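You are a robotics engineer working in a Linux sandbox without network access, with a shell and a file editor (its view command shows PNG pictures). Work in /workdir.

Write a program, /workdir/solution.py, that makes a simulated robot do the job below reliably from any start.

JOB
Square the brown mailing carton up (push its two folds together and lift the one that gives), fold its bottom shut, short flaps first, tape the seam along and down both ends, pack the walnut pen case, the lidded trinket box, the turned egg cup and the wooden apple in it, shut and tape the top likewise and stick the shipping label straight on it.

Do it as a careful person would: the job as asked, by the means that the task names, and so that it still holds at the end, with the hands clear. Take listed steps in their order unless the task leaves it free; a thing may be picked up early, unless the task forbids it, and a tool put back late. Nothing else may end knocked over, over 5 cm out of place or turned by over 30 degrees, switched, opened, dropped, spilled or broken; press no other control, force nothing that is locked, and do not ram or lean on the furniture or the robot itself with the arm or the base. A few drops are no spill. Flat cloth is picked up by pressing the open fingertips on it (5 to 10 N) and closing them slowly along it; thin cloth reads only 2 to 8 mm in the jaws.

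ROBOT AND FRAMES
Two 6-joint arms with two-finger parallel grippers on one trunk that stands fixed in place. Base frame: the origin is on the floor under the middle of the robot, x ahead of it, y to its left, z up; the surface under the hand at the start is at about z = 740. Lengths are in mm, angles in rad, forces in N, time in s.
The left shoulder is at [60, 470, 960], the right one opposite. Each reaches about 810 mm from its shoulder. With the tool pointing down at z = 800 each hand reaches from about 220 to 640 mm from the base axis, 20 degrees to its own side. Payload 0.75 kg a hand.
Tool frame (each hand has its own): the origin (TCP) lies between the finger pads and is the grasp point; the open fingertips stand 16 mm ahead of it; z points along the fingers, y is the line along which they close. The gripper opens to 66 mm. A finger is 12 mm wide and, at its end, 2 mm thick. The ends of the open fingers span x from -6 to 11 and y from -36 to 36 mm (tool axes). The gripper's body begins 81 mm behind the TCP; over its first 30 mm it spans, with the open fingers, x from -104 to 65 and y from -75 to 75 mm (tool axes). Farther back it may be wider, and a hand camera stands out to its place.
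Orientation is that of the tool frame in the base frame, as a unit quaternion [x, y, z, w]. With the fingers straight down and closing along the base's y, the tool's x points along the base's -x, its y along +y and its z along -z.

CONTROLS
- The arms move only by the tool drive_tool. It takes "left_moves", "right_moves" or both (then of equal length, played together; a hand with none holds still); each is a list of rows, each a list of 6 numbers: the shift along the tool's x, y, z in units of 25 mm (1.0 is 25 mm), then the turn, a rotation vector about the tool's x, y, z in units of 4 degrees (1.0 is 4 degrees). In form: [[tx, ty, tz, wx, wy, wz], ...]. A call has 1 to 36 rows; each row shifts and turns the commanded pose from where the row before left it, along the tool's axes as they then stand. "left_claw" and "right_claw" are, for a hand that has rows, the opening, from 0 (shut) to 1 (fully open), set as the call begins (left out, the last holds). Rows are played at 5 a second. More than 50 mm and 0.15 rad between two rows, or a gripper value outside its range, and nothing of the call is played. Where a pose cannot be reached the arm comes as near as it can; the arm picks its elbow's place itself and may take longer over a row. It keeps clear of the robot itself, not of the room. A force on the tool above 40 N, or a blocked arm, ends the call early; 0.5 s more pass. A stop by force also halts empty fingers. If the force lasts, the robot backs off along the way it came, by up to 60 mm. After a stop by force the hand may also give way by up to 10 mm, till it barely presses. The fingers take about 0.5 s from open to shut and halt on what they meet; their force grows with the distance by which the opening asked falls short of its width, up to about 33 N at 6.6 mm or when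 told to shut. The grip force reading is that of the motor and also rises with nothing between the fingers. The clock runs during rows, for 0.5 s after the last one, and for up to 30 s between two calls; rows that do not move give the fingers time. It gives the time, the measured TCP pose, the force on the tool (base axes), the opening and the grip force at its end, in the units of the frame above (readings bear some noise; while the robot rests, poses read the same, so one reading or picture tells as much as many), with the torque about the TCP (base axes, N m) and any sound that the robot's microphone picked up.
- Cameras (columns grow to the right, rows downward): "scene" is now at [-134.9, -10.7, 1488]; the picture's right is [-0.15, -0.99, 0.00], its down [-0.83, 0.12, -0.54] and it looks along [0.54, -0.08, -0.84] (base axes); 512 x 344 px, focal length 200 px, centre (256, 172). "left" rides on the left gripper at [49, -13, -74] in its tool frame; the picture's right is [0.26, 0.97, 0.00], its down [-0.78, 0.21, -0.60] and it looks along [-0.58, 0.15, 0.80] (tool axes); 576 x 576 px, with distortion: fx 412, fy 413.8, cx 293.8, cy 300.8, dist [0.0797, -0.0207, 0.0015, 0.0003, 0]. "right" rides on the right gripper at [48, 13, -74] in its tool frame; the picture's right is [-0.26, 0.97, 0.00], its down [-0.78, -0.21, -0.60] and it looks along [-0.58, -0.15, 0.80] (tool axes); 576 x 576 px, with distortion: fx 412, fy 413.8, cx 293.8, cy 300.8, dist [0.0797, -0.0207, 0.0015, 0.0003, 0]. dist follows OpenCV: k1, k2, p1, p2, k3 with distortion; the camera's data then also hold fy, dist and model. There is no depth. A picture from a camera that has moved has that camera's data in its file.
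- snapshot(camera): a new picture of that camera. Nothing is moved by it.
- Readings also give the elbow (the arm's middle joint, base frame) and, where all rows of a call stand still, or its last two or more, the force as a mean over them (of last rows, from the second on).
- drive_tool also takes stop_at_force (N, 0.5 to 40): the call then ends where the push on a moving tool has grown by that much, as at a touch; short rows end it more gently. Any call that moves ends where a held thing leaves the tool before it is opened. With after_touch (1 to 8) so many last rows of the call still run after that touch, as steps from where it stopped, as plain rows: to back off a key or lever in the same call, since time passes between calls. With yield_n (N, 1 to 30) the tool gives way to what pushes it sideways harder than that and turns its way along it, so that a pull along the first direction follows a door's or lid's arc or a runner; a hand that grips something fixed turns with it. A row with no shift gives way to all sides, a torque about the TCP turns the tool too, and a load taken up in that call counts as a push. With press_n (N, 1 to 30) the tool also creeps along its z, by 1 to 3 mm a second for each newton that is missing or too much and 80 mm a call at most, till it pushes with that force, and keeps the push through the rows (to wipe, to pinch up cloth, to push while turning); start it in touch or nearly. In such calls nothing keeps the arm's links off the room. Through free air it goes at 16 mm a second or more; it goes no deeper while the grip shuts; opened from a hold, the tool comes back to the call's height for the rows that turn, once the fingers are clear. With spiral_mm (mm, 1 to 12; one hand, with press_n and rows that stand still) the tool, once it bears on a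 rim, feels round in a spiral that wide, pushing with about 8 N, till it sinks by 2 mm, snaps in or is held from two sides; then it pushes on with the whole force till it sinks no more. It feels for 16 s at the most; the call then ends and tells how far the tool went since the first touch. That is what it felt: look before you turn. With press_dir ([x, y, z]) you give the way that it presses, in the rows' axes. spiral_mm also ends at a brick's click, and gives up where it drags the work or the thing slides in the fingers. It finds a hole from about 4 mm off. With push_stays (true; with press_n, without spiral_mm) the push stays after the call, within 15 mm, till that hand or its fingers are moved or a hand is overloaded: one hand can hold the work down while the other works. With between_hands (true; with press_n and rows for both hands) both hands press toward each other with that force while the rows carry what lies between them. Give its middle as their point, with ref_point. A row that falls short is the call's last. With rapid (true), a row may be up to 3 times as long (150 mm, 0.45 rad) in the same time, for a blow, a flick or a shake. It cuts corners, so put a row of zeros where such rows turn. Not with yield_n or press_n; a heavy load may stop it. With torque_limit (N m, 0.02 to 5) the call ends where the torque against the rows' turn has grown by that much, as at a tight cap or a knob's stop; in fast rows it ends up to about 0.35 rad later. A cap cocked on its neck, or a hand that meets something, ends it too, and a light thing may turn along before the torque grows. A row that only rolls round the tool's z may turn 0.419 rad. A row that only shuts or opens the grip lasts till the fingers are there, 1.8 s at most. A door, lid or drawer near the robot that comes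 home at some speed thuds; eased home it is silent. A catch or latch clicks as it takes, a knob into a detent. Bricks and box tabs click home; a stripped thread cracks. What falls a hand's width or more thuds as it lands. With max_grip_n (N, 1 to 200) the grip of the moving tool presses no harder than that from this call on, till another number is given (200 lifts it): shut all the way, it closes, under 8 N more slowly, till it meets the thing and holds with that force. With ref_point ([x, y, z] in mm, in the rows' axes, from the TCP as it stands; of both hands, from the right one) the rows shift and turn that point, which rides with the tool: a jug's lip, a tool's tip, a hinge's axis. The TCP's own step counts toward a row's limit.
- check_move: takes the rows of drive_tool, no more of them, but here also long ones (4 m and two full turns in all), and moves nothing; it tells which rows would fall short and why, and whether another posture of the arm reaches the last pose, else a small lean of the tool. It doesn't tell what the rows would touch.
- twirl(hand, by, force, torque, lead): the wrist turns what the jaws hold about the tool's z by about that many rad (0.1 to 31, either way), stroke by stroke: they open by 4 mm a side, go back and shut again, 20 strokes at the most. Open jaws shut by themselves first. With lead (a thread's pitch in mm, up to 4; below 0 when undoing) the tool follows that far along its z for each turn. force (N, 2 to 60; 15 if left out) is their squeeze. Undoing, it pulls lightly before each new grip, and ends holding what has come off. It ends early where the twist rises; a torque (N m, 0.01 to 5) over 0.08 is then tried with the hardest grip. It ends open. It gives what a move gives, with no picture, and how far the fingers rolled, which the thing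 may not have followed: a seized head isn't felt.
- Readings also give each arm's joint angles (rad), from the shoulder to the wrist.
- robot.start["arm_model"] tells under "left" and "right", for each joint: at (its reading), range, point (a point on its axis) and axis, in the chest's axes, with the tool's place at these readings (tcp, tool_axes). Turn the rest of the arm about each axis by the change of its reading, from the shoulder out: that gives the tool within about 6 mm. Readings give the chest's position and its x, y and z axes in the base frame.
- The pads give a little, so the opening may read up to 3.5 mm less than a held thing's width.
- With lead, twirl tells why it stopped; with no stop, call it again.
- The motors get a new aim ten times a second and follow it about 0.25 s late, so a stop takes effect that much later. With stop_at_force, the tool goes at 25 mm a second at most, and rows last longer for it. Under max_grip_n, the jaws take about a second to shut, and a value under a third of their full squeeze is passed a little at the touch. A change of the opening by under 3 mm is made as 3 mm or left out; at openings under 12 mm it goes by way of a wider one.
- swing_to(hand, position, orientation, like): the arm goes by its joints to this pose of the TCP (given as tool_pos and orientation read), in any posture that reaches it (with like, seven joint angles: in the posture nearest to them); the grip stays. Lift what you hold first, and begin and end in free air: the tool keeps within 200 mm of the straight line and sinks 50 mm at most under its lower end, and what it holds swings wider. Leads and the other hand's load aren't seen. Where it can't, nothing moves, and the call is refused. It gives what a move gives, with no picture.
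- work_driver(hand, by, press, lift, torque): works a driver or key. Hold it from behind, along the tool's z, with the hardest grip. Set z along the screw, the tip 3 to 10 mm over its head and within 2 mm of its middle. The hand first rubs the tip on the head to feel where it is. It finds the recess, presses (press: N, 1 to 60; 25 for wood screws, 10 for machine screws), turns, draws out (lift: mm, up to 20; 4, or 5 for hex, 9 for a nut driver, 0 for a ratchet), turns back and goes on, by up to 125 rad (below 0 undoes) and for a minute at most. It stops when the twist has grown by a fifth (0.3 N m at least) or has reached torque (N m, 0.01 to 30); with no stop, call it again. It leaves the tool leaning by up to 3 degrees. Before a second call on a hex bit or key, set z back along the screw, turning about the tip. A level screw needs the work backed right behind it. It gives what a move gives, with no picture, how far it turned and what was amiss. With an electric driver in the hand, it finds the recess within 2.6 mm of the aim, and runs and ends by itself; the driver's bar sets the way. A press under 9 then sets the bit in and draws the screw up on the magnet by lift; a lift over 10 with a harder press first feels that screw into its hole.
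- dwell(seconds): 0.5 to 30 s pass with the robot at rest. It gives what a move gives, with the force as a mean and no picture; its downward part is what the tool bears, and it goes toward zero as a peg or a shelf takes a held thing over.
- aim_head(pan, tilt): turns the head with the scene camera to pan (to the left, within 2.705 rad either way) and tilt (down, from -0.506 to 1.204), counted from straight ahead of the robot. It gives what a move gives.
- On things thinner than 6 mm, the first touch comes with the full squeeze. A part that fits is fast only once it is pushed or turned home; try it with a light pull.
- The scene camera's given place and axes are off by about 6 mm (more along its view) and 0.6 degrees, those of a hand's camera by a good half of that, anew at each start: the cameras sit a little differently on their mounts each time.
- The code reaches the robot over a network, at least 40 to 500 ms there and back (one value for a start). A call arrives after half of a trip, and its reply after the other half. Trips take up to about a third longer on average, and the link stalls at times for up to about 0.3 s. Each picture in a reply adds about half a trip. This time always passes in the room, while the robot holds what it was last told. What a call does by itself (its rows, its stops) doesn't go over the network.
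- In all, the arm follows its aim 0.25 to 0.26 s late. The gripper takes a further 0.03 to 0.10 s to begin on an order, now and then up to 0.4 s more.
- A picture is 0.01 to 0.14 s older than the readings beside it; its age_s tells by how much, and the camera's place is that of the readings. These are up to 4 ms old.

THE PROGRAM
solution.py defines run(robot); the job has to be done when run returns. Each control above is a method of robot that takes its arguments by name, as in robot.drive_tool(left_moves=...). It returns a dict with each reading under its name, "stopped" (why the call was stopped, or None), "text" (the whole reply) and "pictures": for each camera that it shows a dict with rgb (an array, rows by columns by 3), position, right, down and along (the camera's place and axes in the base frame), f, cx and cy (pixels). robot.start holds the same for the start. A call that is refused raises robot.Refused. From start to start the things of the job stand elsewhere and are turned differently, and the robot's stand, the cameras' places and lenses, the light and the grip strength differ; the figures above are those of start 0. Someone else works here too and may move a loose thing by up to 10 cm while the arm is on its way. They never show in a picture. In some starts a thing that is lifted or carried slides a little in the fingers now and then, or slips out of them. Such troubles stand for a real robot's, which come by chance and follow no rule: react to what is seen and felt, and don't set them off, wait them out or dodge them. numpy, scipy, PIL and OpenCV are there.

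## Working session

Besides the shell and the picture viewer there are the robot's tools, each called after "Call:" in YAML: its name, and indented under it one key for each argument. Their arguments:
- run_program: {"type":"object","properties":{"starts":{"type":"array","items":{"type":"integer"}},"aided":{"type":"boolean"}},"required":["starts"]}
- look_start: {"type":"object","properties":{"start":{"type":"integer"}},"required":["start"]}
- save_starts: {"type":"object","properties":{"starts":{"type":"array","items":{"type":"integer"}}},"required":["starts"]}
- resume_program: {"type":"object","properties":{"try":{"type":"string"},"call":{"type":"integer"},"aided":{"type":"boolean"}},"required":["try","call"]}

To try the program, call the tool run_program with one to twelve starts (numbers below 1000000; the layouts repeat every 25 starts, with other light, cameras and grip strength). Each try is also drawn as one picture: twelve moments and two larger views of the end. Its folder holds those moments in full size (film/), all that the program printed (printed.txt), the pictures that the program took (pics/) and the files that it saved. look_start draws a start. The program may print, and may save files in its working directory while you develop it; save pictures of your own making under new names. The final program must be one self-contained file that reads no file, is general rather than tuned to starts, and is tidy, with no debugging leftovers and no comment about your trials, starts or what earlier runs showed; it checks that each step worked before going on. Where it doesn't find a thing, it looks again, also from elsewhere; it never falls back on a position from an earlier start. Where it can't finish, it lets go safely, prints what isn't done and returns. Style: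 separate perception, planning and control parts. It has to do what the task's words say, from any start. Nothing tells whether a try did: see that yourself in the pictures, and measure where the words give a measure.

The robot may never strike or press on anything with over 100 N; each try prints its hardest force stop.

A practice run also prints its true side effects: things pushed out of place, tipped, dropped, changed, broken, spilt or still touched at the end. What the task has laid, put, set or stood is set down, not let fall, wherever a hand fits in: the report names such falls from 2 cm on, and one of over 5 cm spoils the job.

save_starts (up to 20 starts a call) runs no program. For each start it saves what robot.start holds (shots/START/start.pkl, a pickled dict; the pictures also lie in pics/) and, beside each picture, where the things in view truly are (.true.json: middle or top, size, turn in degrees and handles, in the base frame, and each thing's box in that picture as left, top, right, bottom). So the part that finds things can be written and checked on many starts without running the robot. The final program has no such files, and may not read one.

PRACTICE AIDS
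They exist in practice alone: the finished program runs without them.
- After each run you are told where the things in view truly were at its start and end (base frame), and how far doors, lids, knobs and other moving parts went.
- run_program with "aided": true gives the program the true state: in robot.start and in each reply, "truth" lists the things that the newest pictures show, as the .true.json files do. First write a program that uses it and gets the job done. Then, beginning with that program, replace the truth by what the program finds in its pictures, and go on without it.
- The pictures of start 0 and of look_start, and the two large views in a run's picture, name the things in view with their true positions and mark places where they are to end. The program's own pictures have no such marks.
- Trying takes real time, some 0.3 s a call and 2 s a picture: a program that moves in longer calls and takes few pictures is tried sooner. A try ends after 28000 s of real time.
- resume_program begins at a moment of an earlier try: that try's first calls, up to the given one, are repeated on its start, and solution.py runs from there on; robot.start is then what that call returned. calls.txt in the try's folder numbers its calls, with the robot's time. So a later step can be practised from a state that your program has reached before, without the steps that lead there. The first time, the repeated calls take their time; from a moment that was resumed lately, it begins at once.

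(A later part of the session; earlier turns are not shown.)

```bash
cd /workdir && cat src/60_cell.py src/66_taping.py src/70_job.py
```

```text
# ======================================================================================
# The job: keeping track of the scene and getting about in it
# ======================================================================================


class Cell:
    """The robot, and what it knows of the table and the things on it."""

    def __init__(self, robot):
        self.body = Body(robot)
        self.eyes = Eyes(self.body)
        self.left, self.right = self.body.left, self.body.right
        self.fixtures, self.table, self.gun_home = STAND + [UNSEEN], None, None
        self.things, self.packed, self.carton = {}, {}, None     # packed: poses in the carton's frame

    def planner(self, without=()):
        return Planner(self.left.arm, self.right.arm, self.fixtures + blocks_of(self.things, without))

    def carton_blocks(self, carton=None):
        """The carton's blocks, and those of what is in it."""
        carton = carton or self.carton
        if carton is None:
            return []
        return carton.blocks() + [part.placed(carton.pose) for part in blocks_of(self.packed)]

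    # ---- getting about

    def other(self, hand):
        return self.left if hand is self.right else self.right

    def go(self, hand, q, gap=None):
        """Takes a hand to joint angles q, clear of everything, and opens it to gap."""
        room = Room([TABLE_TOP] + self.fixtures + blocks_of(self.things) + self.carton_blocks(),
                    self.other(hand).balls(self.other(hand).carried))
        balls = hand_balls(hand.gap if gap is None else gap, hand.carried)
        self.body.travel(hand, plan_route(hand.arm, balls, hand.q, q, room, hand.held), gap=gap)

    def begin(self, way):
        """Takes a hand to the start of its way, and returns that hand."""
        hand = self.body.hands[way.arm.name]
        self.go(hand, way.start, None if hand.held else way.gap)
        self.body.settle(hand, within=3)
        return hand

    def alone(self, way):
        """As begin, with the other hand out of the way."""
        self.park(self.other(self.body.hands[way.arm.name]))
        return self.begin(way)

    def free_hands(self):
        return [hand for hand in (self.left, self.right) if not hand.held and not hand.push.any()]

    def parked(self):
        return [hand for hand in (self.left, self.right) if np.abs(hand.q - PARKED[hand.name]).max() < 0.2]

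    def park(self, *hands):
        """Takes the given hands, or both, out of the way, unless they hold or press something."""
        for hand in hands or (self.left, self.right):
            if hand in self.free_hands() and hand not in self.parked():
                self.go(hand, PARKED[hand.name])
                if hand.gap < 45:
                    self.body.claw(FULL_GAP, hand)

    # ---- seeing

    def calibrate(self):
        """Finds the flat carton and measures the cameras and the arms against it."""
        body, eyes, arms = self.body, self.eyes, {name: hand.arm for name, hand in self.body.hands.items()}
        body.follow({hand: joint_path(hand.arm, [hand.q, PARKED[name]]) for name, hand in body.hands.items()},
                    dict.fromkeys(body.hands.values(), FULL_GAP))
        for pan, tilt in ((-0.25, 0.9), (-0.6, 0.9), (0.2, 0.9)):
            body.aim_head(pan, tilt)
            flat = find_on_table(eyes.view(), {"card": list(FLAT_BOXES)}, np.pi, facing=-SQUARE)
            if flat:
                break
        else:
            raise Failed("the flat carton isn't to be seen")
        outlines, fingertips = [], []
        for name, hand in body.hands.items():
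            views, hand.arm.errors = [], np.zeros(12)
            for q in in_turn(hand.q, calibration_postures(hand.arm, flat(FLAT_MIDDLE))):
                self.go(hand, q)
                views.append(eyes.view(hand))
            self.park(hand)
            eyes.gains[name] = colour_gains(views, flat)
            for view in views:
                view.balance(eyes.gains[name])
            outlines += filter(None, [lock_on(view, flat(FLAT_BOXES)) for view in views])
            fingertips.append(Fingertips(views))
        if min(sum(outline.view.hand == name for outline in outlines) for name in HANDS) < 4:
            raise Failed("the hands' cameras don't show the flat carton well")
        flat, misses = calibrate(arms, outlines, fingertips, flat)
        if max(misses[:len(outlines)]) > 2.5:
            raise Failed("the pictures of the flat carton don't agree")
        body.aim_head(-0.25, 0.9)
        eyes.head_error = Pose()
        head = eyes.view()
        eyes.gains["scene"] = colour_gains([head], flat)
        head.balance(eyes.gains["scene"])
        eyes.head_error = head_error(head, flat)
        self.carton, self.table = lying_carton(flat, FLAT_LEAN), find_table(head)

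    def solids(self, without=()):
        """What may hide a thing or be taken for it: the carton and the other things."""
        carton = [] if self.carton is None or "carton" in without else list(self.carton.boxes())
        held = {hand.held[0]: hand.pose @ hand.held[1] for hand in (self.left, self.right) if hand.held}
        return carton + [points for name, pose in {**self.things, **held}.items() if name not in without
                         for solids in placed_looks(THINGS[name].looks, pose).values() for points in solids]

    def sight(self, name, view, anywhere=False):
        """Notes where the view shows a thing, near its known place or anywhere. False if nowhere."""
        thing = THINGS[name]
        pose = find_on_table(view, thing.looks, thing.symmetry, None if anywhere else self.things[name],
                             self.solids([name]))
        if pose:
            self.things[name] = pose
        return bool(pose)

    def seek(self, names):
        """Finds things with the head's camera, and failing that with those of the hands."""
        head = self.eyes.view()
        missing = [name for name in list(names) if not (name in self.things and self.sight(name, head))]
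        if missing:
            self.park()
            head = self.eyes.view()
            missing = [name for name in missing if not self.sight(name, head, True)]
        known = [self.things[name].p + step for name in missing if name in self.things
                 for step in 90 * np.array([0 * X, Y, -Y, -X, X])]
        for spot in known + [on_table(x, y).p for x in (600, 440, 300) for y in (100, -80, -260, -440, -620)]:
            if missing and cv2.pointPolygonTest(self.table, tuple(spot[:2]), True) > -60:
                directions = [Z + 0.3 * unit((spot - self.carton.pose.p) * [1, 1, 0]), Z, Z - 0.4 * X, Z - X]
                way = self.planner().viewing([hand.arm for hand in self.free_hands()], spot, 380, directions, self.carton_blocks())
                view = way and self.eyes.view(self.alone(way))
                missing = [name for name in missing if not (view and self.sight(name, view, True))]
        if missing:
            raise Failed(f"the {missing[0]} isn't to be seen")

    def approach(self, name, plan):
        """Takes a hand to the start of the first of the ways that plan() gives for a thing, and
        plans anew by what its camera shows there, or on the way. Returns the hand and the ways, or None."""
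        sure = False
        for _ in range(5):
            ways = plan()
            if not ways:
                return None
            first, before = ways[0], self.things[name]
            if not (sure or faces(first, before(THINGS[name].skin))):
                first = self.planner().viewing([first.arm], before.p, 270, [Z + k * unit(first.arm.shoulder - before.p)
                                               for k in (0.5, 1, 2, 4)], self.carton_blocks())
            hand = self.alone(first)
            if sure:
                return hand, ways
            sure = self.sight(name, self.eyes.view(hand)) and self.things[name].apart(before)[0] < 18
            if not sure:
                self.park(hand)
                self.seek([name])
        raise Failed(f"the {name} isn't where it seems to be")

    def has_slid(self, hand, by):
        """Whether what a hand holds is seen to have shifted by that much anywhere; that is noted."""
        name, before = hand.held
        views = [self.eyes.view(each) for each in (None, self.other(hand))]
        now = fit_held(views, THINGS[name].looks, hand.pose, before, self.solids([name])) or before
        slid = np.abs(now(THINGS[name].skin) - before(THINGS[name].skin)).max() > by
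        if slid:
            hand.held = name, now
        return slid

    def track(self, *hands, flaps=(), slack=16.0, shapes=()):
        """Notes where the head, the parked hands and the given ones see the carton, and the angles of the given
        flaps. It is looked for within slack of where it should be, then farther off and in other shapes."""
        views = [self.eyes.view(hand) for hand in (None, *hands, *self.parked())]
        others = self.solids(["carton"])
        carton = fit_carton(views, self.carton, others, flaps, slack)
        if carton is None:
            guess = find_carton(views[0], [self.carton, *shapes], others)
            carton = guess and fit_carton(views, guess, others, flaps, slack)
        if carton is None:
            raise Failed("the carton isn't as it should be")
        self.carton = carton
        return carton


# ======================================================================================
# The job: tape and label
# ======================================================================================


def run_tape(cell):
    """With the gun in the right hand and the left on the flaps: tapes up the far wall, along the
    seam and down the near wall, and cuts the tape there."""
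    body, left, right = cell.body, cell.left, cell.right
    cell.begin(cell.planner().taping(cell.carton))
    carton = cell.track()
    cell.has_slid(right, 3)
    grip = right.held[1].inverse()
    if np.linalg.norm(grip(FINGERTIP * Z) - GUN_GRIP(FINGERTIP * Z)) > 10 or grip.apart(GUN_GRIP)[1] > 32 * DEG:
        raise Failed("the tape gun has slid in the fingers")
    way = cell.planner().taping(carton, grip)
    ahead, across = -carton.pose.R[:, 0], carton.pose.R[:, 1]
    out, top, (far, rise) = END + ROLLER_RADIUS, LID + ROLLER_RADIUS, way.detail
    right.point = right.held[1](ROLLER)

    def roller():
        return carton.pose.inverse()(right.pose(right.point))

    def tool(*stage):
        return roller_pose(carton, *stage) @ grip

    def roll(stages, press=None):
        for stage in stages:
            right.lean_in(12, 12, press)
            body.move({right: tool(*stage)}, 60, rows=2)

    body.sounds = ""
    body.press({left: left.push * [1, 1, 0] - 16 * Z}, 2)
    for force, low in ((7, 0), (9, -5), (11, -7)):
        roll([(out + 10, 4, far - 15), (out + 6, 2, far), (out + 4, 0, far)])
        roll([(out, low, far)] * 2, force * ahead)
        roll([(out, z, far) for z in (6, 15, 25)], (force - 2) * ahead)
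        if "rip" in body.sounds:
            break
        body.move({right: tool(out + 12, 25, far)}, 40, rows=3, pushes={right: 0 * Z})
    else:
        raise Failed("the tape doesn't catch")
    roll([(out, 32, far - 12), (out, 40, 128), (out, 48, 120)], 4 * ahead)
    sideways = right.push @ across * across
    for k in range(10):
        body.move({right: tool(114, 56 + 2 * k, 115)}, 40, rows=2,
                  pushes={right: (3.5 + 0.4 * k) * ahead + sideways + 2 * Z})
        if roller()[0] < 98:
            break
    else:
        raise Failed("the roller doesn't get over the edge")
    body.move({right: tool(roller()[0], top, 105)}, rows=2, pushes={right: sideways - 4 * Z})
    roll([(85, top, 95), (85, top, 90)], -8 * Z)
    body.press({right: sideways - 8 * Z}, 2)

    body.move({left: left.aim.shifted(30 * Z)}, 40, pushes={left: 0 * Z})
    aside = cell.planner().holding_aside(carton)
    cell.begin(aside)
    body.move({left: aside[1]}, 40)
    body.press({left: -18 * Z}, 4)

    roll([(85, top, 70)] + [(x, top, 50) for x in (85, 65, 35, 0, -35, -65, -90)] + [(-100, top, 40)], -5 * Z)
    right.push[2] = 0
    roll([(-112, 59, rise + 12), (-out - 1, 53, rise + 5)])
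    for _ in range(5):
        if roller()[0] > 4 - out:
            roll([(-out - 3, 52, rise + 5)])
    roll([(-out - 1, 40, rise)])
    roll([(-out, z, rise) for z in (32, 20, 6, -4)], -3.5 * ahead)
    for angle in (38, 46, 55, 62, 68):
        if "snap" not in body.sounds:
            roll([(-out, -4, angle)], -3.5 * ahead)
    body.move({right: way[-1]}, 30, pushes={right: 0 * Z})
    right.point = np.zeros(3)
    body.move({right: way[-1].shifted(60 * Z)}, 50)
    body.press({left: 0 * Z}, 2)
    body.move({left: left.aim.backed(90)})


def check_tape(cell):
    """Looks at the seam and at both ends."""
    cell.park()
    carton = cell.track()
    for end, hand in ((-1, cell.left), (1, cell.right)):
        outward, across = end * carton.pose.R[:, 0], carton.pose.R[:, 1]
        directions = [outward + up * Z + side * across for up in (1.0, 1.5) for side in (0, -0.4, 0.4)]
        cell.begin(cell.planner().viewing([hand.arm], carton.pose([end * (END - 15), 0, LID]), 280, directions,
                                          cell.carton_blocks()))
        view = cell.eyes.view(hand)
        cell.park(hand)
        for points in ([[end * x, 0, LID] for x in range(5, 100, 10)], [[end * END, 0, z] for z in range(24, 46, 4)]):
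            share = taped_share(view, carton, points)
            if share is not None and share < 0.5:
                raise Failed("the tape isn't on all of the seam")


def stick_label(cell):
    """Takes the label off its feeder, lays it along the seam and presses it on."""
    body = cell.body
    cell.park()
    cell.track()
    cell.seek(["label"])
    hand, (take, lay, press) = cell.approach(
        "label", lambda: cell.planner(["label"]).labelling(cell.things["label"], cell.carton))
    body.settle(hand)
    body.move({hand: take[1]}, 40)
    body.settle(hand)
    body.claw(0, hand)
    body.move({hand: take[2]}, 20)
    body.move({hand: take[3]}, 40)
    cell.go(hand, lay.start)
    body.settle(hand)
    body.move({hand: lay[1:-1]}, 20)
    body.settle(hand)

    presser, goal = cell.begin(press), lay.detail
    for x in (38, 10, -15, -40):
        spot = press[1].shifted(goal.R @ [x - 38, 0, 0])
        body.move({presser: spot.shifted(24 * Z)}, 60)
        body.move({presser: spot.shifted(2 * Z)}, 30)
        body.bear_down(presser, 5)
        if x == 38:
            body.claw(lay.gap, hand)
            body.move({hand: hand.aim.shifted(goal.R @ [-25, 0, 2])}, 15)
            body.move({hand: hand.aim.backed(70)})
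            cell.park(hand)
        body.move({presser: spot.shifted(24 * Z)}, 30, pushes={presser: 0 * Z})
    body.move({presser: presser.aim.backed(80)})
    cell.park()


# ======================================================================================
# The job: its steps
# ======================================================================================


class Job:
    def __init__(self, robot):
        self.cell = Cell(robot)

    def steps(self):
        cell = self.cell
        return [("look round", self.look_round),
                ("make room", self.make_room),
                ("square the carton up", lambda: square_up(cell)),
                ("stand it bottom up", lambda: stand_up(cell)),
                ("fold the bottom shut", lambda: fold_flaps(cell)),
                ("tape the bottom", self.tape),
                ("tip the carton over", lambda: tip_over(cell)),
                ("stand it upright", lambda: stand_up(cell)),
                ("spread the flaps", lambda: spread_flaps(cell)),
                *[(f"pack the {name}", lambda name=name: pack(cell, name)) for name in ITEMS],
                ("raise the flaps", lambda: raise_flaps(cell)),
                ("fold the top shut", lambda: fold_flaps(cell)),
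                ("tape the top", lambda: self.tape(cell.gun_home)),
                ("stick the label on", lambda: stick_label(cell))]

    def look_round(self):
        cell = self.cell
        cell.calibrate()
        cell.seek(THINGS)
        cell.fixtures, cell.gun_home = STAND + [backdrop(cell.things)], cell.things["tape gun"]

    def make_room(self):
        """Puts aside what stands in the way, slides the carton to where both hands reach it, and
        fetches the items that would be out of reach behind it."""
        cell, unfetched = self.cell, list(ITEMS)
        for _ in range(8):
            cell.park()
            start = cell.track(slack=24).place
            cell.seek(THINGS)
            places, room, loose = plan_workplace(cell.left.arm, cell.right.arm, cell.fixtures, cell.table, cell.things, start)
            loose += [name for name in ITEMS if name not in loose and intrudes(gun_room(cell), name, cell.things[name])]
            clear(cell, room, loose)
            for place in places:
                slide(cell, place)
            if not places and not loose:
                far = [name for name in unfetched if not cell.planner(ITEMS).packs_from(name, cell.things[name])]
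                if not far:
                    return
                unfetched.remove(far[0])
                fetch(cell, far[0], lambda: good_spots(cell, far[0], room), ALL_GRIPS)
        raise Failed("the table doesn't come clear")

    def tape(self, home=None):
        cell = self.cell
        hold_shut(cell)
        cell.seek(["tape gun"])
        pose = take_gun(cell)
        run_tape(cell)
        cell.park(cell.left)
        lay_gun(cell, home or pose)
        check_tape(cell)

    def recover(self):
        """Lets go of everything and takes the hands out of the way, as far as that can be done."""
        cell = self.cell
        for hand in (cell.right, cell.left):
            for act in (lambda: release(cell, hand), lambda: cell.park(hand), lambda: cell.body.swing(hand, hand.q)):
                for _ in range(2):
                    if self.attempt("let go", act):
                        break

    def attempt(self, what, act):
        try:
            act()
            return True
        except (Failed, self.cell.body.robot.Refused) as trouble:
            print(f"Trouble with the step '{what}': {trouble}.")
            return False

    def do(self, what, step):
        """Tries a step up to four times. False if it can't be done."""
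        for _ in range(4):
            if self.attempt(what, step):
                return True
            self.recover()
        return False


def run(robot):
    job = Job(robot)
    steps = job.steps()
    for index, (what, step) in enumerate(steps):
        if not job.do(what, step):
            print("Not done: " + ", ".join(what for what, _ in steps[index:]) + ".")
            return
    print("The carton is packed, taped and labelled.")
```

```bash
cd /workdir && cat src/50_control.py src/64_carton.py
```

```text
# ======================================================================================
# Control
# ======================================================================================

MOST_GIVE = 6.6 * DEG    # with a joint much farther from its command, the robot takes the arm for blocked


class Hand:
    """What one arm has been told, and what it has read."""

    def __init__(self, name):
        self.name, self.arm = name, Arm(name)
        self.motor = self.read = self.force = self.gap = None
        self.sent = None             # the commanded pose, as the robot counts it
        self.goal = None             # the joint angles wanted, as motor readings
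        self.sense = np.zeros(6)     # the way each joint moved last
        self.trim = np.zeros(6)      # correction learnt at the present goal
        self.bias = np.zeros(6)      # the part of such corrections that holds everywhere
        self.push = np.zeros(3)      # force that the tool is to exert
        self.point = np.zeros(3)     # where on the tool it does so
        self.load = None             # weight (N) of what it carries, and its place on the tool
        self.held = None             # the name of the thing that it holds, and its pose on the tool

    @property
    def q(self):
        return self.goal + self.arm.offsets

    @property
    def aim(self):
        return self.arm.tool(self.q)

    @property
    def pose(self):
        return self.arm.tool(self.motor + self.arm.offsets)

    @property
    def carried(self):
        return THINGS[self.held[0]].blocks_at(self.held[1]) if self.held else []

    def balls(self, carried=()):
        return arm_balls(self.arm, self.motor + self.arm.offsets, hand_balls(self.gap, carried))

    def restart(self):
        """Takes the measured pose for the commanded one, as the robot does after a stop."""
        self.sent, self.goal = self.read, self.motor.copy()
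        self.sense, self.trim, self.push = np.zeros(6), self.bias, np.zeros(3)

    @property
    def lag(self):
        return self.aim(self.point) - self.pose(self.point)

    def lean_in(self, sideways, upright, press=None):
        """Adds the push that makes up for the tool's lag, up to the given forces. Along press,
        if that is given, the push is just that."""
        free = np.eye(3) if press is None else np.eye(3) - np.outer(unit(press), unit(press))
        values, ways = np.linalg.eigh(self.arm.stiffness(self.q, self.aim(self.point)))
        stiffness = ways * np.minimum(values, 0.8) @ ways.T
        push = free @ (self.push + 0.8 * stiffness @ free @ self.lag)
        push[:2] *= min(1, sideways / (np.linalg.norm(push[:2]) + 1e-9))
        push[2] = np.clip(push[2], -upright, upright)
        self.push = push if press is None else push + press

    def row(self, q, push=None):
        """The row that leads to true joint angles q, ahead of friction, push and load."""
        goal = q - self.arm.offsets
        step = goal - self.goal
        self.sense = np.clip(self.sense + step / (0.15 * DEG), -1, 1)
        self.trim = self.bias + (self.trim - self.bias) * np.exp(-np.abs(step) / (6 * DEG))
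        self.goal, tool = goal, self.arm.tool(q)
        if push is not None:
            self.push = np.array(push, float)
        torques = self.arm.torques(q, self.push, tool(self.point))
        if self.load is not None:
            torques += self.arm.torques(q, Z * self.load[0], tool(self.load[1]))
        ahead, give = self.trim - self.arm.friction_lag(q, self.sense), torques / JOINT_STIFFNESS
        share = np.min((MOST_GIVE - ahead * np.sign(give)) / np.maximum(np.abs(give), 1e-6))
        command = goal + ahead + min(share, 1) * give
        target = self.arm.tool(np.clip(command, *(JOINT_RANGE + [0.01, -0.01]).T))
        distance, angle = self.sent.apart(target)
        target = self.sent.toward(target, min(1, 49 / max(distance, 1e-6), 0.147 / max(angle, 1e-6)))
        change, self.sent = self.sent.inverse() @ target, target
        return [*map(float, change.p / 25), *map(float, turn_vector(change.R) / (4 * DEG))]


class Body:
    """Moves the arms along true poses. Raises Failed where the robot stops them."""

    def __init__(self, robot):
        self.robot, self.sounds = robot, ""
        self.hands = {name: Hand(name) for name in HANDS}
        self.left, self.right = self.hands["left"], self.hands["right"]
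        self.take(robot.start)
        for hand in self.hands.values():
            hand.restart()

    def take(self, reply):
        self.reply = reply
        self.sounds += reply.get("heard") or ""
        for name, hand in self.hands.items():
            hand.read = Pose(reply[f"{name}_tool_pos"],
                             Rotation.from_quat(reply[f"{name}_orientation"]).as_matrix())
            rough = np.delete(np.array(reply[f"{name}_joint angles"], float), 2)
            fine = hand.arm.joints(hand.read, rough)
            agree = fine is not None and np.max(np.abs(fine - rough)) < 0.008
            hand.motor = fine if agree else rough
            hand.force = np.array(reply[f"{name}_force"], float)
            hand.gap = reply[f"{name}_finger_gap"]

    def follow(self, paths, claws=None, pushes=None, **options):
        """Plays joint paths ({hand: one set of angles a row}) together. pushes gives, for a
        hand, the force to exert at each row."""
        count = max(len(path) for path in paths.values())
        for first in range(0, count, 36):
            call = dict(options)
            for hand, path in paths.items():
                force = (pushes or {}).get(hand, [None])
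                call[f"{hand.name}_moves"] = [
                    hand.row(path[min(k, len(path) - 1)], force[min(k, len(force) - 1)])
                    for k in range(first, min(first + 36, count))]
                if claws and hand in claws:
                    call[f"{hand.name}_claw"] = float(np.clip(claws[hand] / FULL_GAP, 0, 1))
            self.take(self.robot.drive_tool(**call))
            if self.reply["stopped"] or "out of reach" in self.reply["text"]:
                for hand in paths:
                    hand.restart()
                raise Failed(f"a move was stopped ({self.reply['stopped'] or 'out of reach'})")

    def travel(self, hand, corners, speed=170.0, gap=None):
        """Goes through sets of joint angles. Rows can't lead through a straight wrist, so that
        stretch is made by the joints."""
        legs = [[corners[0]]]
        for a, b in zip(corners, corners[1:]):
            if a[4] * b[4] < 0:
                before, after = np.clip((a[4] + np.sign(a[4]) * np.array([-0.2, 0.2])) / (a[4] - b[4]), 0, 1)
                legs[-1].append(a + (b - a) * before)
                legs.append([a + (b - a) * after])
            legs[-1].append(b)
        for leg in legs:
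            if leg is not legs[0]:
                self.swing(hand, leg[0])
            self.follow({hand: joint_path(hand.arm, leg, speed)}, None if gap is None else {hand: gap})

    def swing(self, hand, q):
        goal = q - hand.arm.offsets
        target = hand.arm.tool(goal)
        self.take(self.robot.swing_to(
            hand=hand.name, position=target.p.tolist(), like=np.insert(goal, 2, 0.0).tolist(),
            orientation=Rotation.from_matrix(target.R).as_quat().tolist()))
        sense = np.sign(goal - hand.goal)
        hand.restart()
        if self.reply["stopped"] or np.max(np.abs(hand.motor - goal)) > 0.2:
            raise Failed(f"the {hand.name} arm did not swing through")
        hand.sent, hand.goal, hand.sense = target, goal, sense

    def move(self, goals, speed=120.0, pushes=None, rows=1, **options):
        """Moves hands straight to poses ({hand: pose, or a list of poses}), together."""
        ways = {hand: [hand.aim] + (way if isinstance(way, list) else [way])
                for hand, way in goals.items()}
        paths = straight_paths({hand: (hand.arm, hand.q, way) for hand, way in ways.items()}, speed, rows)
        ramps = {hand: np.linspace(hand.push, force, len(paths[hand]) + 1)[1:]
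                 for hand, force in (pushes or {}).items()}
        self.follow(paths, pushes=ramps, **options)

    def press(self, pushes, rows=3):
        """Changes the forces that hands exert ({hand: force}) where they stand."""
        self.move({hand: hand.aim for hand in pushes}, pushes=pushes, rows=rows)

    def bear_down(self, hand, force):
        """Presses down with a hand that nearly touches, till it reads that much more force."""
        free = hand.force[2]
        for _ in range(7):
            missing = force - (hand.force[2] - free)
            if missing < 0.25 * force:
                return
            self.press({hand: hand.push - missing * Z})
        raise Failed("the fingers find nothing to press on")

    def trace(self, goals, step=9.0, most=(12, 12), extra=1, gaps=None, press=None, astray=np.inf):
        """As move, but step by step, pushing as hard as it takes to stay on the way, within
        most (sideways and upright, N), and with the force press if that is given. extra more
        steps are spent at the end. gaps gives a hand's openings along the way. It gives up where
        a hand lags by more than astray."""
        ways = {hand: (hand.arm, hand.q, [hand.aim] + (way if isinstance(way, list) else [way]))
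                for hand, way in goals.items()}
        paths = straight_paths(ways, step / (2 * ROW_TIME), spin=0.06)
        count = len(next(iter(paths.values())))
        for k in range(0, count + 2 * extra, 2):
            for hand in goals:
                hand.lean_in(*most, press)
            claws = {hand: np.interp((k + 2) / count, np.linspace(0, 1, len(each)), each)
                     for hand, each in (gaps or {}).items()}
            self.follow({hand: path[k:k + 2] or path[-1:] for hand, path in paths.items()}, claws)
            if any(np.linalg.norm(hand.lag * [0.6, 0.6, 1]) > astray for hand in goals):
                raise Failed("a hand is held up")

    def settle(self, *hands, within=1.2):
        """Corrects the command until the free-moving hands read where they should be."""
        for _ in range(4):
            off = [hand for hand in hands if np.any(np.array(hand.pose.apart(hand.aim))
                                                    > [within, 0.6 * within * DEG])]
            if not off:
                break
            for hand in off:
                miss = hand.goal - hand.motor
                clear = np.abs(miss) > 0.08 * DEG
                gain = np.where(miss * hand.sense < 0, 0.4, 0.8) * clear    # less where a joint turns back
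                hand.sense = np.where(clear, np.sign(miss), hand.sense)
                hand.trim = np.clip(hand.trim + gain * miss, -3 * DEG, 3 * DEG)
            self.follow({hand: [hand.q] for hand in off})
        for hand in hands:
            hand.bias = np.clip(0.8 * hand.bias + 0.2 * hand.trim, -1.5 * DEG, 1.5 * DEG)

    def claw(self, gap, *hands):
        self.follow({hand: [hand.q] * 4 for hand in hands}, dict.fromkeys(hands, gap))

    def wait(self, seconds):
        self.take(self.robot.dwell(seconds=seconds))

    def aim_head(self, pan, tilt):
        self.take(self.robot.aim_head(pan=pan, tilt=tilt))


class Eyes:
    """Takes pictures, corrected for what is known of each camera, with the robot masked out."""

    def __init__(self, body):
        self.body, self.gains, self.head_error = body, {}, Pose()

    def view(self, hand=None):
        """A view from a hand's camera, or from the head's."""
        name = hand.name if hand else "scene"
        picture = self.body.robot.snapshot(camera=name)["pictures"][name]
        view = View(picture, hand and hand.name, hand and hand.motor.copy(), self.gains.get(name, 1.0))
        if hand:
            motor = hand.arm.joints(view.pose @ CAMERA_MOUNT[name].inverse(), hand.motor)
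            if motor is not None and np.max(np.abs(motor - hand.motor)) < 0.03:
                view.motor = motor
            view.pose = camera_pose(hand.arm, view.motor)
            view.hide_fingers(view.pose @ hand.arm.mount.inverse(), hand.gap)
        else:
            view.pose = view.pose @ self.head_error
        for other in self.body.hands.values():
            if other is not hand:
                view.hide(other.balls())
        return view


# ======================================================================================
# The job: working on the carton
# ======================================================================================


def slide(cell, goal):
    """Turns the flat carton as goal is turned, or else shifts it there, with two fingertips on it."""
    body = cell.body
    cell.park()
    start = cell.track(slack=24).place
    by = wrap(goal.yaw - start.yaw)
    goal = swung(start, by) if abs(by) > 5 * DEG else Pose(goal.p, start.R)
    way = cell.planner().sliding(start, goal)
    hand = cell.begin(way)
    body.move({hand: way[1]}, 40)
    body.bear_down(hand, 10)
    body.trace({hand: way[2]}, 14, (14, 9), extra=2, press=hand.push)
    body.press({hand: -2 * Z})
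    body.move({hand: way[2].backed(60)}, 60, pushes={hand: 0 * Z})
    cell.carton = lying_carton(goal, FLAT_LEAN)


def track_lean(cell):
    """Tracks the lying carton, however far it is opened, and returns its lean in degrees."""
    cell.park()
    shapes = [lying_carton(cell.carton.place, lean * DEG) for lean in (2, 15, 30, 45, 60, 75, 90, 105)]
    return cell.track(slack=30, shapes=shapes).lean / DEG


def open_out(cell):
    """Pushes the carton's folds together and lifts the right one till the short walls stand at 78
    degrees. Returns with both hands on it."""
    body, left, right = cell.body, cell.left, cell.right
    for look in (True, False):
        place, first = cell.carton.place, min(cell.carton.lean / DEG, 77)
        stop, lift = cell.planner().squaring(cell.carton.place, cell.carton.lean / DEG)
        cell.begin(stop)
        cell.begin(lift)
        if look:
            cell.track(left, right)
    along = place.R[:, 0]

    def raise_fold(leans, push, speed):
        leans = [lean for lean in leans if lean > first - 1]
        if leans:
            diagonal = unit(place.R @ (LONG * X + SHORT * ry(-leans[-1] * DEG)[:, 0]))
            body.move({left: [stop_pose(place, lean) for lean in leans], right: [fold_pose(place, lean) for lean in leans]},
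                      speed, rows=4, pushes={left: max(push - 3, 0.8 * push) * along - 8 * Z, right: -push * diagonal})

    def gives():
        for leans, push in (([2], 6), ([2], 13), ([7], 13)):
            raise_fold(leans, push, 20)
        before = right.pose.p
        for lean, push in ((7, 24), (10, 24), (14, 22), (18, 18), (22, 14), (26, 11), (30, 8)):
            raise_fold([lean], push, 15)
        if first > 8 or 8 < (before - right.pose.p) @ along < 45:
            return True
        raise_fold([22, 14, 7, 2], 6, 30)
        return False

    body.move({left: stop_pose(place, first, 8, 15), right: lift[1].shifted(14 * Z)})
    body.settle(left, right)
    body.move({left: stop_pose(place, first, 8), right: lift[1].shifted(2 * Z)}, 40)
    body.move({left: stop[1], right: lift[1].shifted(-5 * along)}, 20)
    body.settle(right, within=0.6)
    body.press({left: -8 * Z}, 4)
    if not (gives() or gives()):
        body.press({left: 0 * Z, right: 0 * Z}, 5)
        body.move({left: [stop_pose(place, first, 18, 4), stop[0]], right: [lift[1].shifted(8 * along), lift[0]]}, 40)
        raise Failed("neither fold gives")
    raise_fold([35, 40, 45, 50], 5, 40)
    raise_fold([57, 64, 71, 78], 3, 40)


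def overfold(cell, last):
    """Goes on from open_out: rolls the right fingers on top of the fold, folds the carton on to
    the lean last (degrees) and lets it spring back."""
    body, left, right, place = cell.body, cell.left, cell.right, cell.carton.place

    def inward(lean, force):
        return {right: -force * place.R @ ry(-lean * DEG)[:, 0]}

    def arc(start, end, count):
        return [overfold_pose(place, lean) for lean in np.linspace(start, end, count)]

    body.move({right: [fold_pose(place, 76, tilt) for tilt in (-30, -10, 10, 30)]}, 100, pushes=inward(55, 3))
    body.move({right: [fold_pose(place, lean, 30) for lean in (81, 86, 92)]}, 30, pushes=inward(60, 6))
    body.move({right: [fold_pose(place, 92, 30 + 18 * share, share) for share in (0.25, 0.5, 0.75, 1)]}, 60, pushes=inward(82, 9))
    body.press({left: 0 * Z})
    body.move({left: [left.aim.shifted(10 * Z - 8 * place.R[:, 0]), left.aim.backed(170)]})
    body.move({right: arc(94, 112, 6)}, 30)
    body.move({right: arc(116, last, 7)}, 40, pushes={right: 0 * Z})
    body.wait(8)
    body.move({right: arc(last, 100, 6) + [overfold_pose(place, lean).shifted(up * Z)
                                           for lean, up in ((90, 4), (80, 16), (78, 70))]}, 40)
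    cell.carton = lying_carton(place @ Pose([-20, 0, 0]), SQUARE)


def square_up(cell):
    """Opens the flat carton out and folds it so far over that it springs back to square."""
    lean, fold_to = track_lean(cell), 142
    for _ in range(3):
        if lean < 85:
            open_out(cell)
            overfold(cell, fold_to)
            lean = track_lean(cell)
            fold_to = min(fold_to + (91 - lean) * (lean > 60), 158)
    if abs(lean - 90) > 10:
        raise Failed("the carton doesn't come square")


def stand_up(cell):
    """Stands the lying carton at the place of work, its near end up."""
    body, hand = cell.body, cell.right
    cell.park()
    way = cell.planner().standing_up(cell.track())
    cell.begin(way)
    body.move({hand: way[1:4]}, 80)
    body.settle(hand)
    body.claw(0, hand)
    if not 0.5 < hand.gap < 9:
        raise Failed("the fingers missed the carton's wall")
    body.move({hand: way[4]}, 60)
    body.move({hand: way[5:-3]})
    body.move({hand: way[-3].shifted(2 * Z)}, 40)
    body.settle(hand)
    body.claw(44, hand)
    cell.carton = way.detail
    body.move({hand: way[-2:]}, 80)
    cell.park()
    cell.track()


def tip_over(cell):
    """Lays the standing carton on its side, its open end toward the robot."""
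    body = cell.body
    cell.park()
    ways = {cell.begin(way): way for way in cell.planner().tipping(cell.track())}

    def squeeze(index):
        return {hand: -7 * way.detail[index] for hand, way in ways.items()}

    body.move({hand: way[1].shifted(5 * way.detail[0]) for hand, way in ways.items()}, 60)
    body.settle(*ways)
    body.move({hand: way[1] for hand, way in ways.items()}, 20, rows=8, pushes=squeeze(0))
    body.move({hand: way[2] for hand, way in ways.items()}, 50)
    body.move({hand: way[3:-2] for hand, way in ways.items()}, 70, pushes=squeeze(-1))
    body.move({hand: way[-2] for hand, way in ways.items()}, 30)
    body.move({hand: way[-2].shifted(3 * way.detail[-1]) for hand, way in ways.items()}, 20, rows=6,
              pushes=dict.fromkeys(ways, 0 * Z))
    cell.carton = cell.carton.placed(TIPPED).over().resting()
    body.move({hand: way[-1] for hand, way in ways.items()}, 60)
    cell.park()
    cell.track()


def spread_flaps(cell):
    """Bends both long flaps out, so that the gripper fits into the carton."""
    body = cell.body
    cell.park()
    ways = {cell.begin(way): way for way in cell.planner().spreading(cell.track(flaps=[0, 2]))}
    body.move({hand: way[1] for hand, way in ways.items()}, 60)
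    body.settle(*ways)
    body.trace({hand: way[2:] for hand, way in ways.items()}, most=(6, 10))
    body.move({hand: [way[8], way[6], way[5], way[5].shifted(50 * Z)] for hand, way in ways.items()}, 60,
              pushes=dict.fromkeys(ways, 0 * Z))
    cell.carton = cell.carton.folded(SPREAD)
    cell.park()
    if cell.track(flaps=[0, 2]).flaps[0, ::2].max() > -45 * DEG:
        raise Failed("the flaps don't stay spread")


def raise_flaps(cell):
    """Brings the spread flaps upright again."""
    body = cell.body
    cell.park()
    ways = {cell.begin(way): way for way in cell.planner().raising(cell.track(flaps=[0, 2]))}
    body.move({hand: way[1] for hand, way in ways.items()}, 60)
    body.settle(*ways)
    body.claw(0, *ways)
    if not all(0.5 < hand.gap < 9 for hand in ways):
        raise Failed("the fingers missed a flap")
    body.trace({hand: way[2:] for hand, way in ways.items()}, most=(6, 8))
    body.move({hand: way[-3] for hand, way in ways.items()}, 60, pushes=dict.fromkeys(ways, 0 * Z))
    body.claw(30, *ways)
    body.move({hand: hand.aim.backed(60) for hand in ways})
    cell.carton = cell.carton.folded(np.array([-9, 0, -9, 0]))
    cell.park()
    if cell.track(flaps=[0, 2]).flaps[0, ::2].min() < -28 * DEG:
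        raise Failed("the flaps don't stay up")


def fold_flaps(cell):
    """Folds the short flaps in, and the long ones so far over them that they keep them down."""
    body, left, right = cell.body, cell.left, cell.right
    cell.park()
    carton = cell.track(flaps=[0, 2])
    shut, spread = cell.planner().folding_short(carton)
    cell.begin(spread)
    cell.begin(shut)
    body.settle(left, right)
    body.trace({left: shut.poses, right: spread.poses}, astray=12)
    body.trace({right: [tip_at(carton.pose([0, -22, z]), spread[-1].R) for z in (47, 34)]}, 5)
    body.move({left: [left.aim.backed(25), left.aim.backed(100)]}, pushes={left: 0 * Z})
    cell.carton.flaps[0, 1::2] = 98 * DEG

    pinch = cell.planner().pinching_long(cell.track())
    cell.begin(pinch)
    body.move({left: pinch[1]}, 60)
    body.settle(left)
    body.claw(0, left)
    if not 0.5 < left.gap < 9:
        raise Failed("the fingers missed the long flap")
    body.trace({left: pinch[2:-2]}, most=(6, 8))
    body.move({right: right.aim.shifted(110 * Z)}, pushes={right: 0 * Z})
    cell.carton.flaps[0, 1:] = np.array([88, 62, 88]) * DEG

    push = cell.planner().pushing_long(cell.track(), -55, 24)
    cell.begin(push)
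    body.trace({right: push[1:], left: [left.aim] * len(push[1:])}, 8, (12, 9))
    body.move({right: push[-2:3:-1] + [push[4].backed(60)]}, pushes={right: 0 * Z})
    cell.carton.flaps[0, 0] = 40 * DEG
    pin_flap(cell)
    body.move({left: pinch[-2]}, 60, pushes={left: 0 * Z})
    body.claw(16, left)
    body.move({left: pinch[-1]}, 60)
    cell.carton.flaps[0, 2] = 25 * DEG


def pin_flap(cell):
    """Presses the right hand's long flap down near its far end, which keeps the carton from sliding."""
    body, hand = cell.body, cell.right
    way = cell.planner().pushing_long(cell.track(), 68, 44)
    cell.begin(way)
    body.trace({hand: way[1:]}, 10, (6, 8))
    body.press({hand: -13 * Z})
    if (hand.pose.p - way[-1].p)[2] > 7:
        raise Failed("the long flap doesn't go down")
    cell.carton.flaps[0, 0] = SQUARE


def hold_shut(cell):
    """Presses both long flaps down with the left hand, and leaves it there. A carton that has strayed
    is drawn back to its place with both hands meanwhile."""
    body, left, right = cell.body, cell.left, cell.right
    if not right.push.any():
        cell.park()
        cell.carton = cell.carton.folded(np.array([40, 88, 40, 88]))
        pin_flap(cell)
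    carton = cell.track()
    way = cell.planner().holding_shut(carton)
    cell.begin(way)
    body.trace({left: way[1:]}, 9, (6, 12))
    body.press({left: -12 * Z})
    if (left.pose.p - way[-1].p)[2] > 7:
        raise Failed("the flaps don't go down")
    cell.carton = Carton(carton.pose, SQUARE, carton.flaps).folded(90)
    home = cell.carton.placed(work_place(carton)).resting()
    if np.any(np.array(home.pose.apart(carton.pose)) > [25, 8 * DEG]):
        shift = home.pose @ carton.pose.inverse()
        body.trace({hand: shift @ hand.aim for hand in (left, right)}, 10, (9, 0), extra=2, press=-10 * Z)
        body.press({hand: -12 * Z for hand in (left, right)})
        cell.carton = home
    body.move({right: right.aim.backed(70)}, 60, pushes={right: 0 * Z})
    cell.park(right)
    cell.track(slack=24)
```

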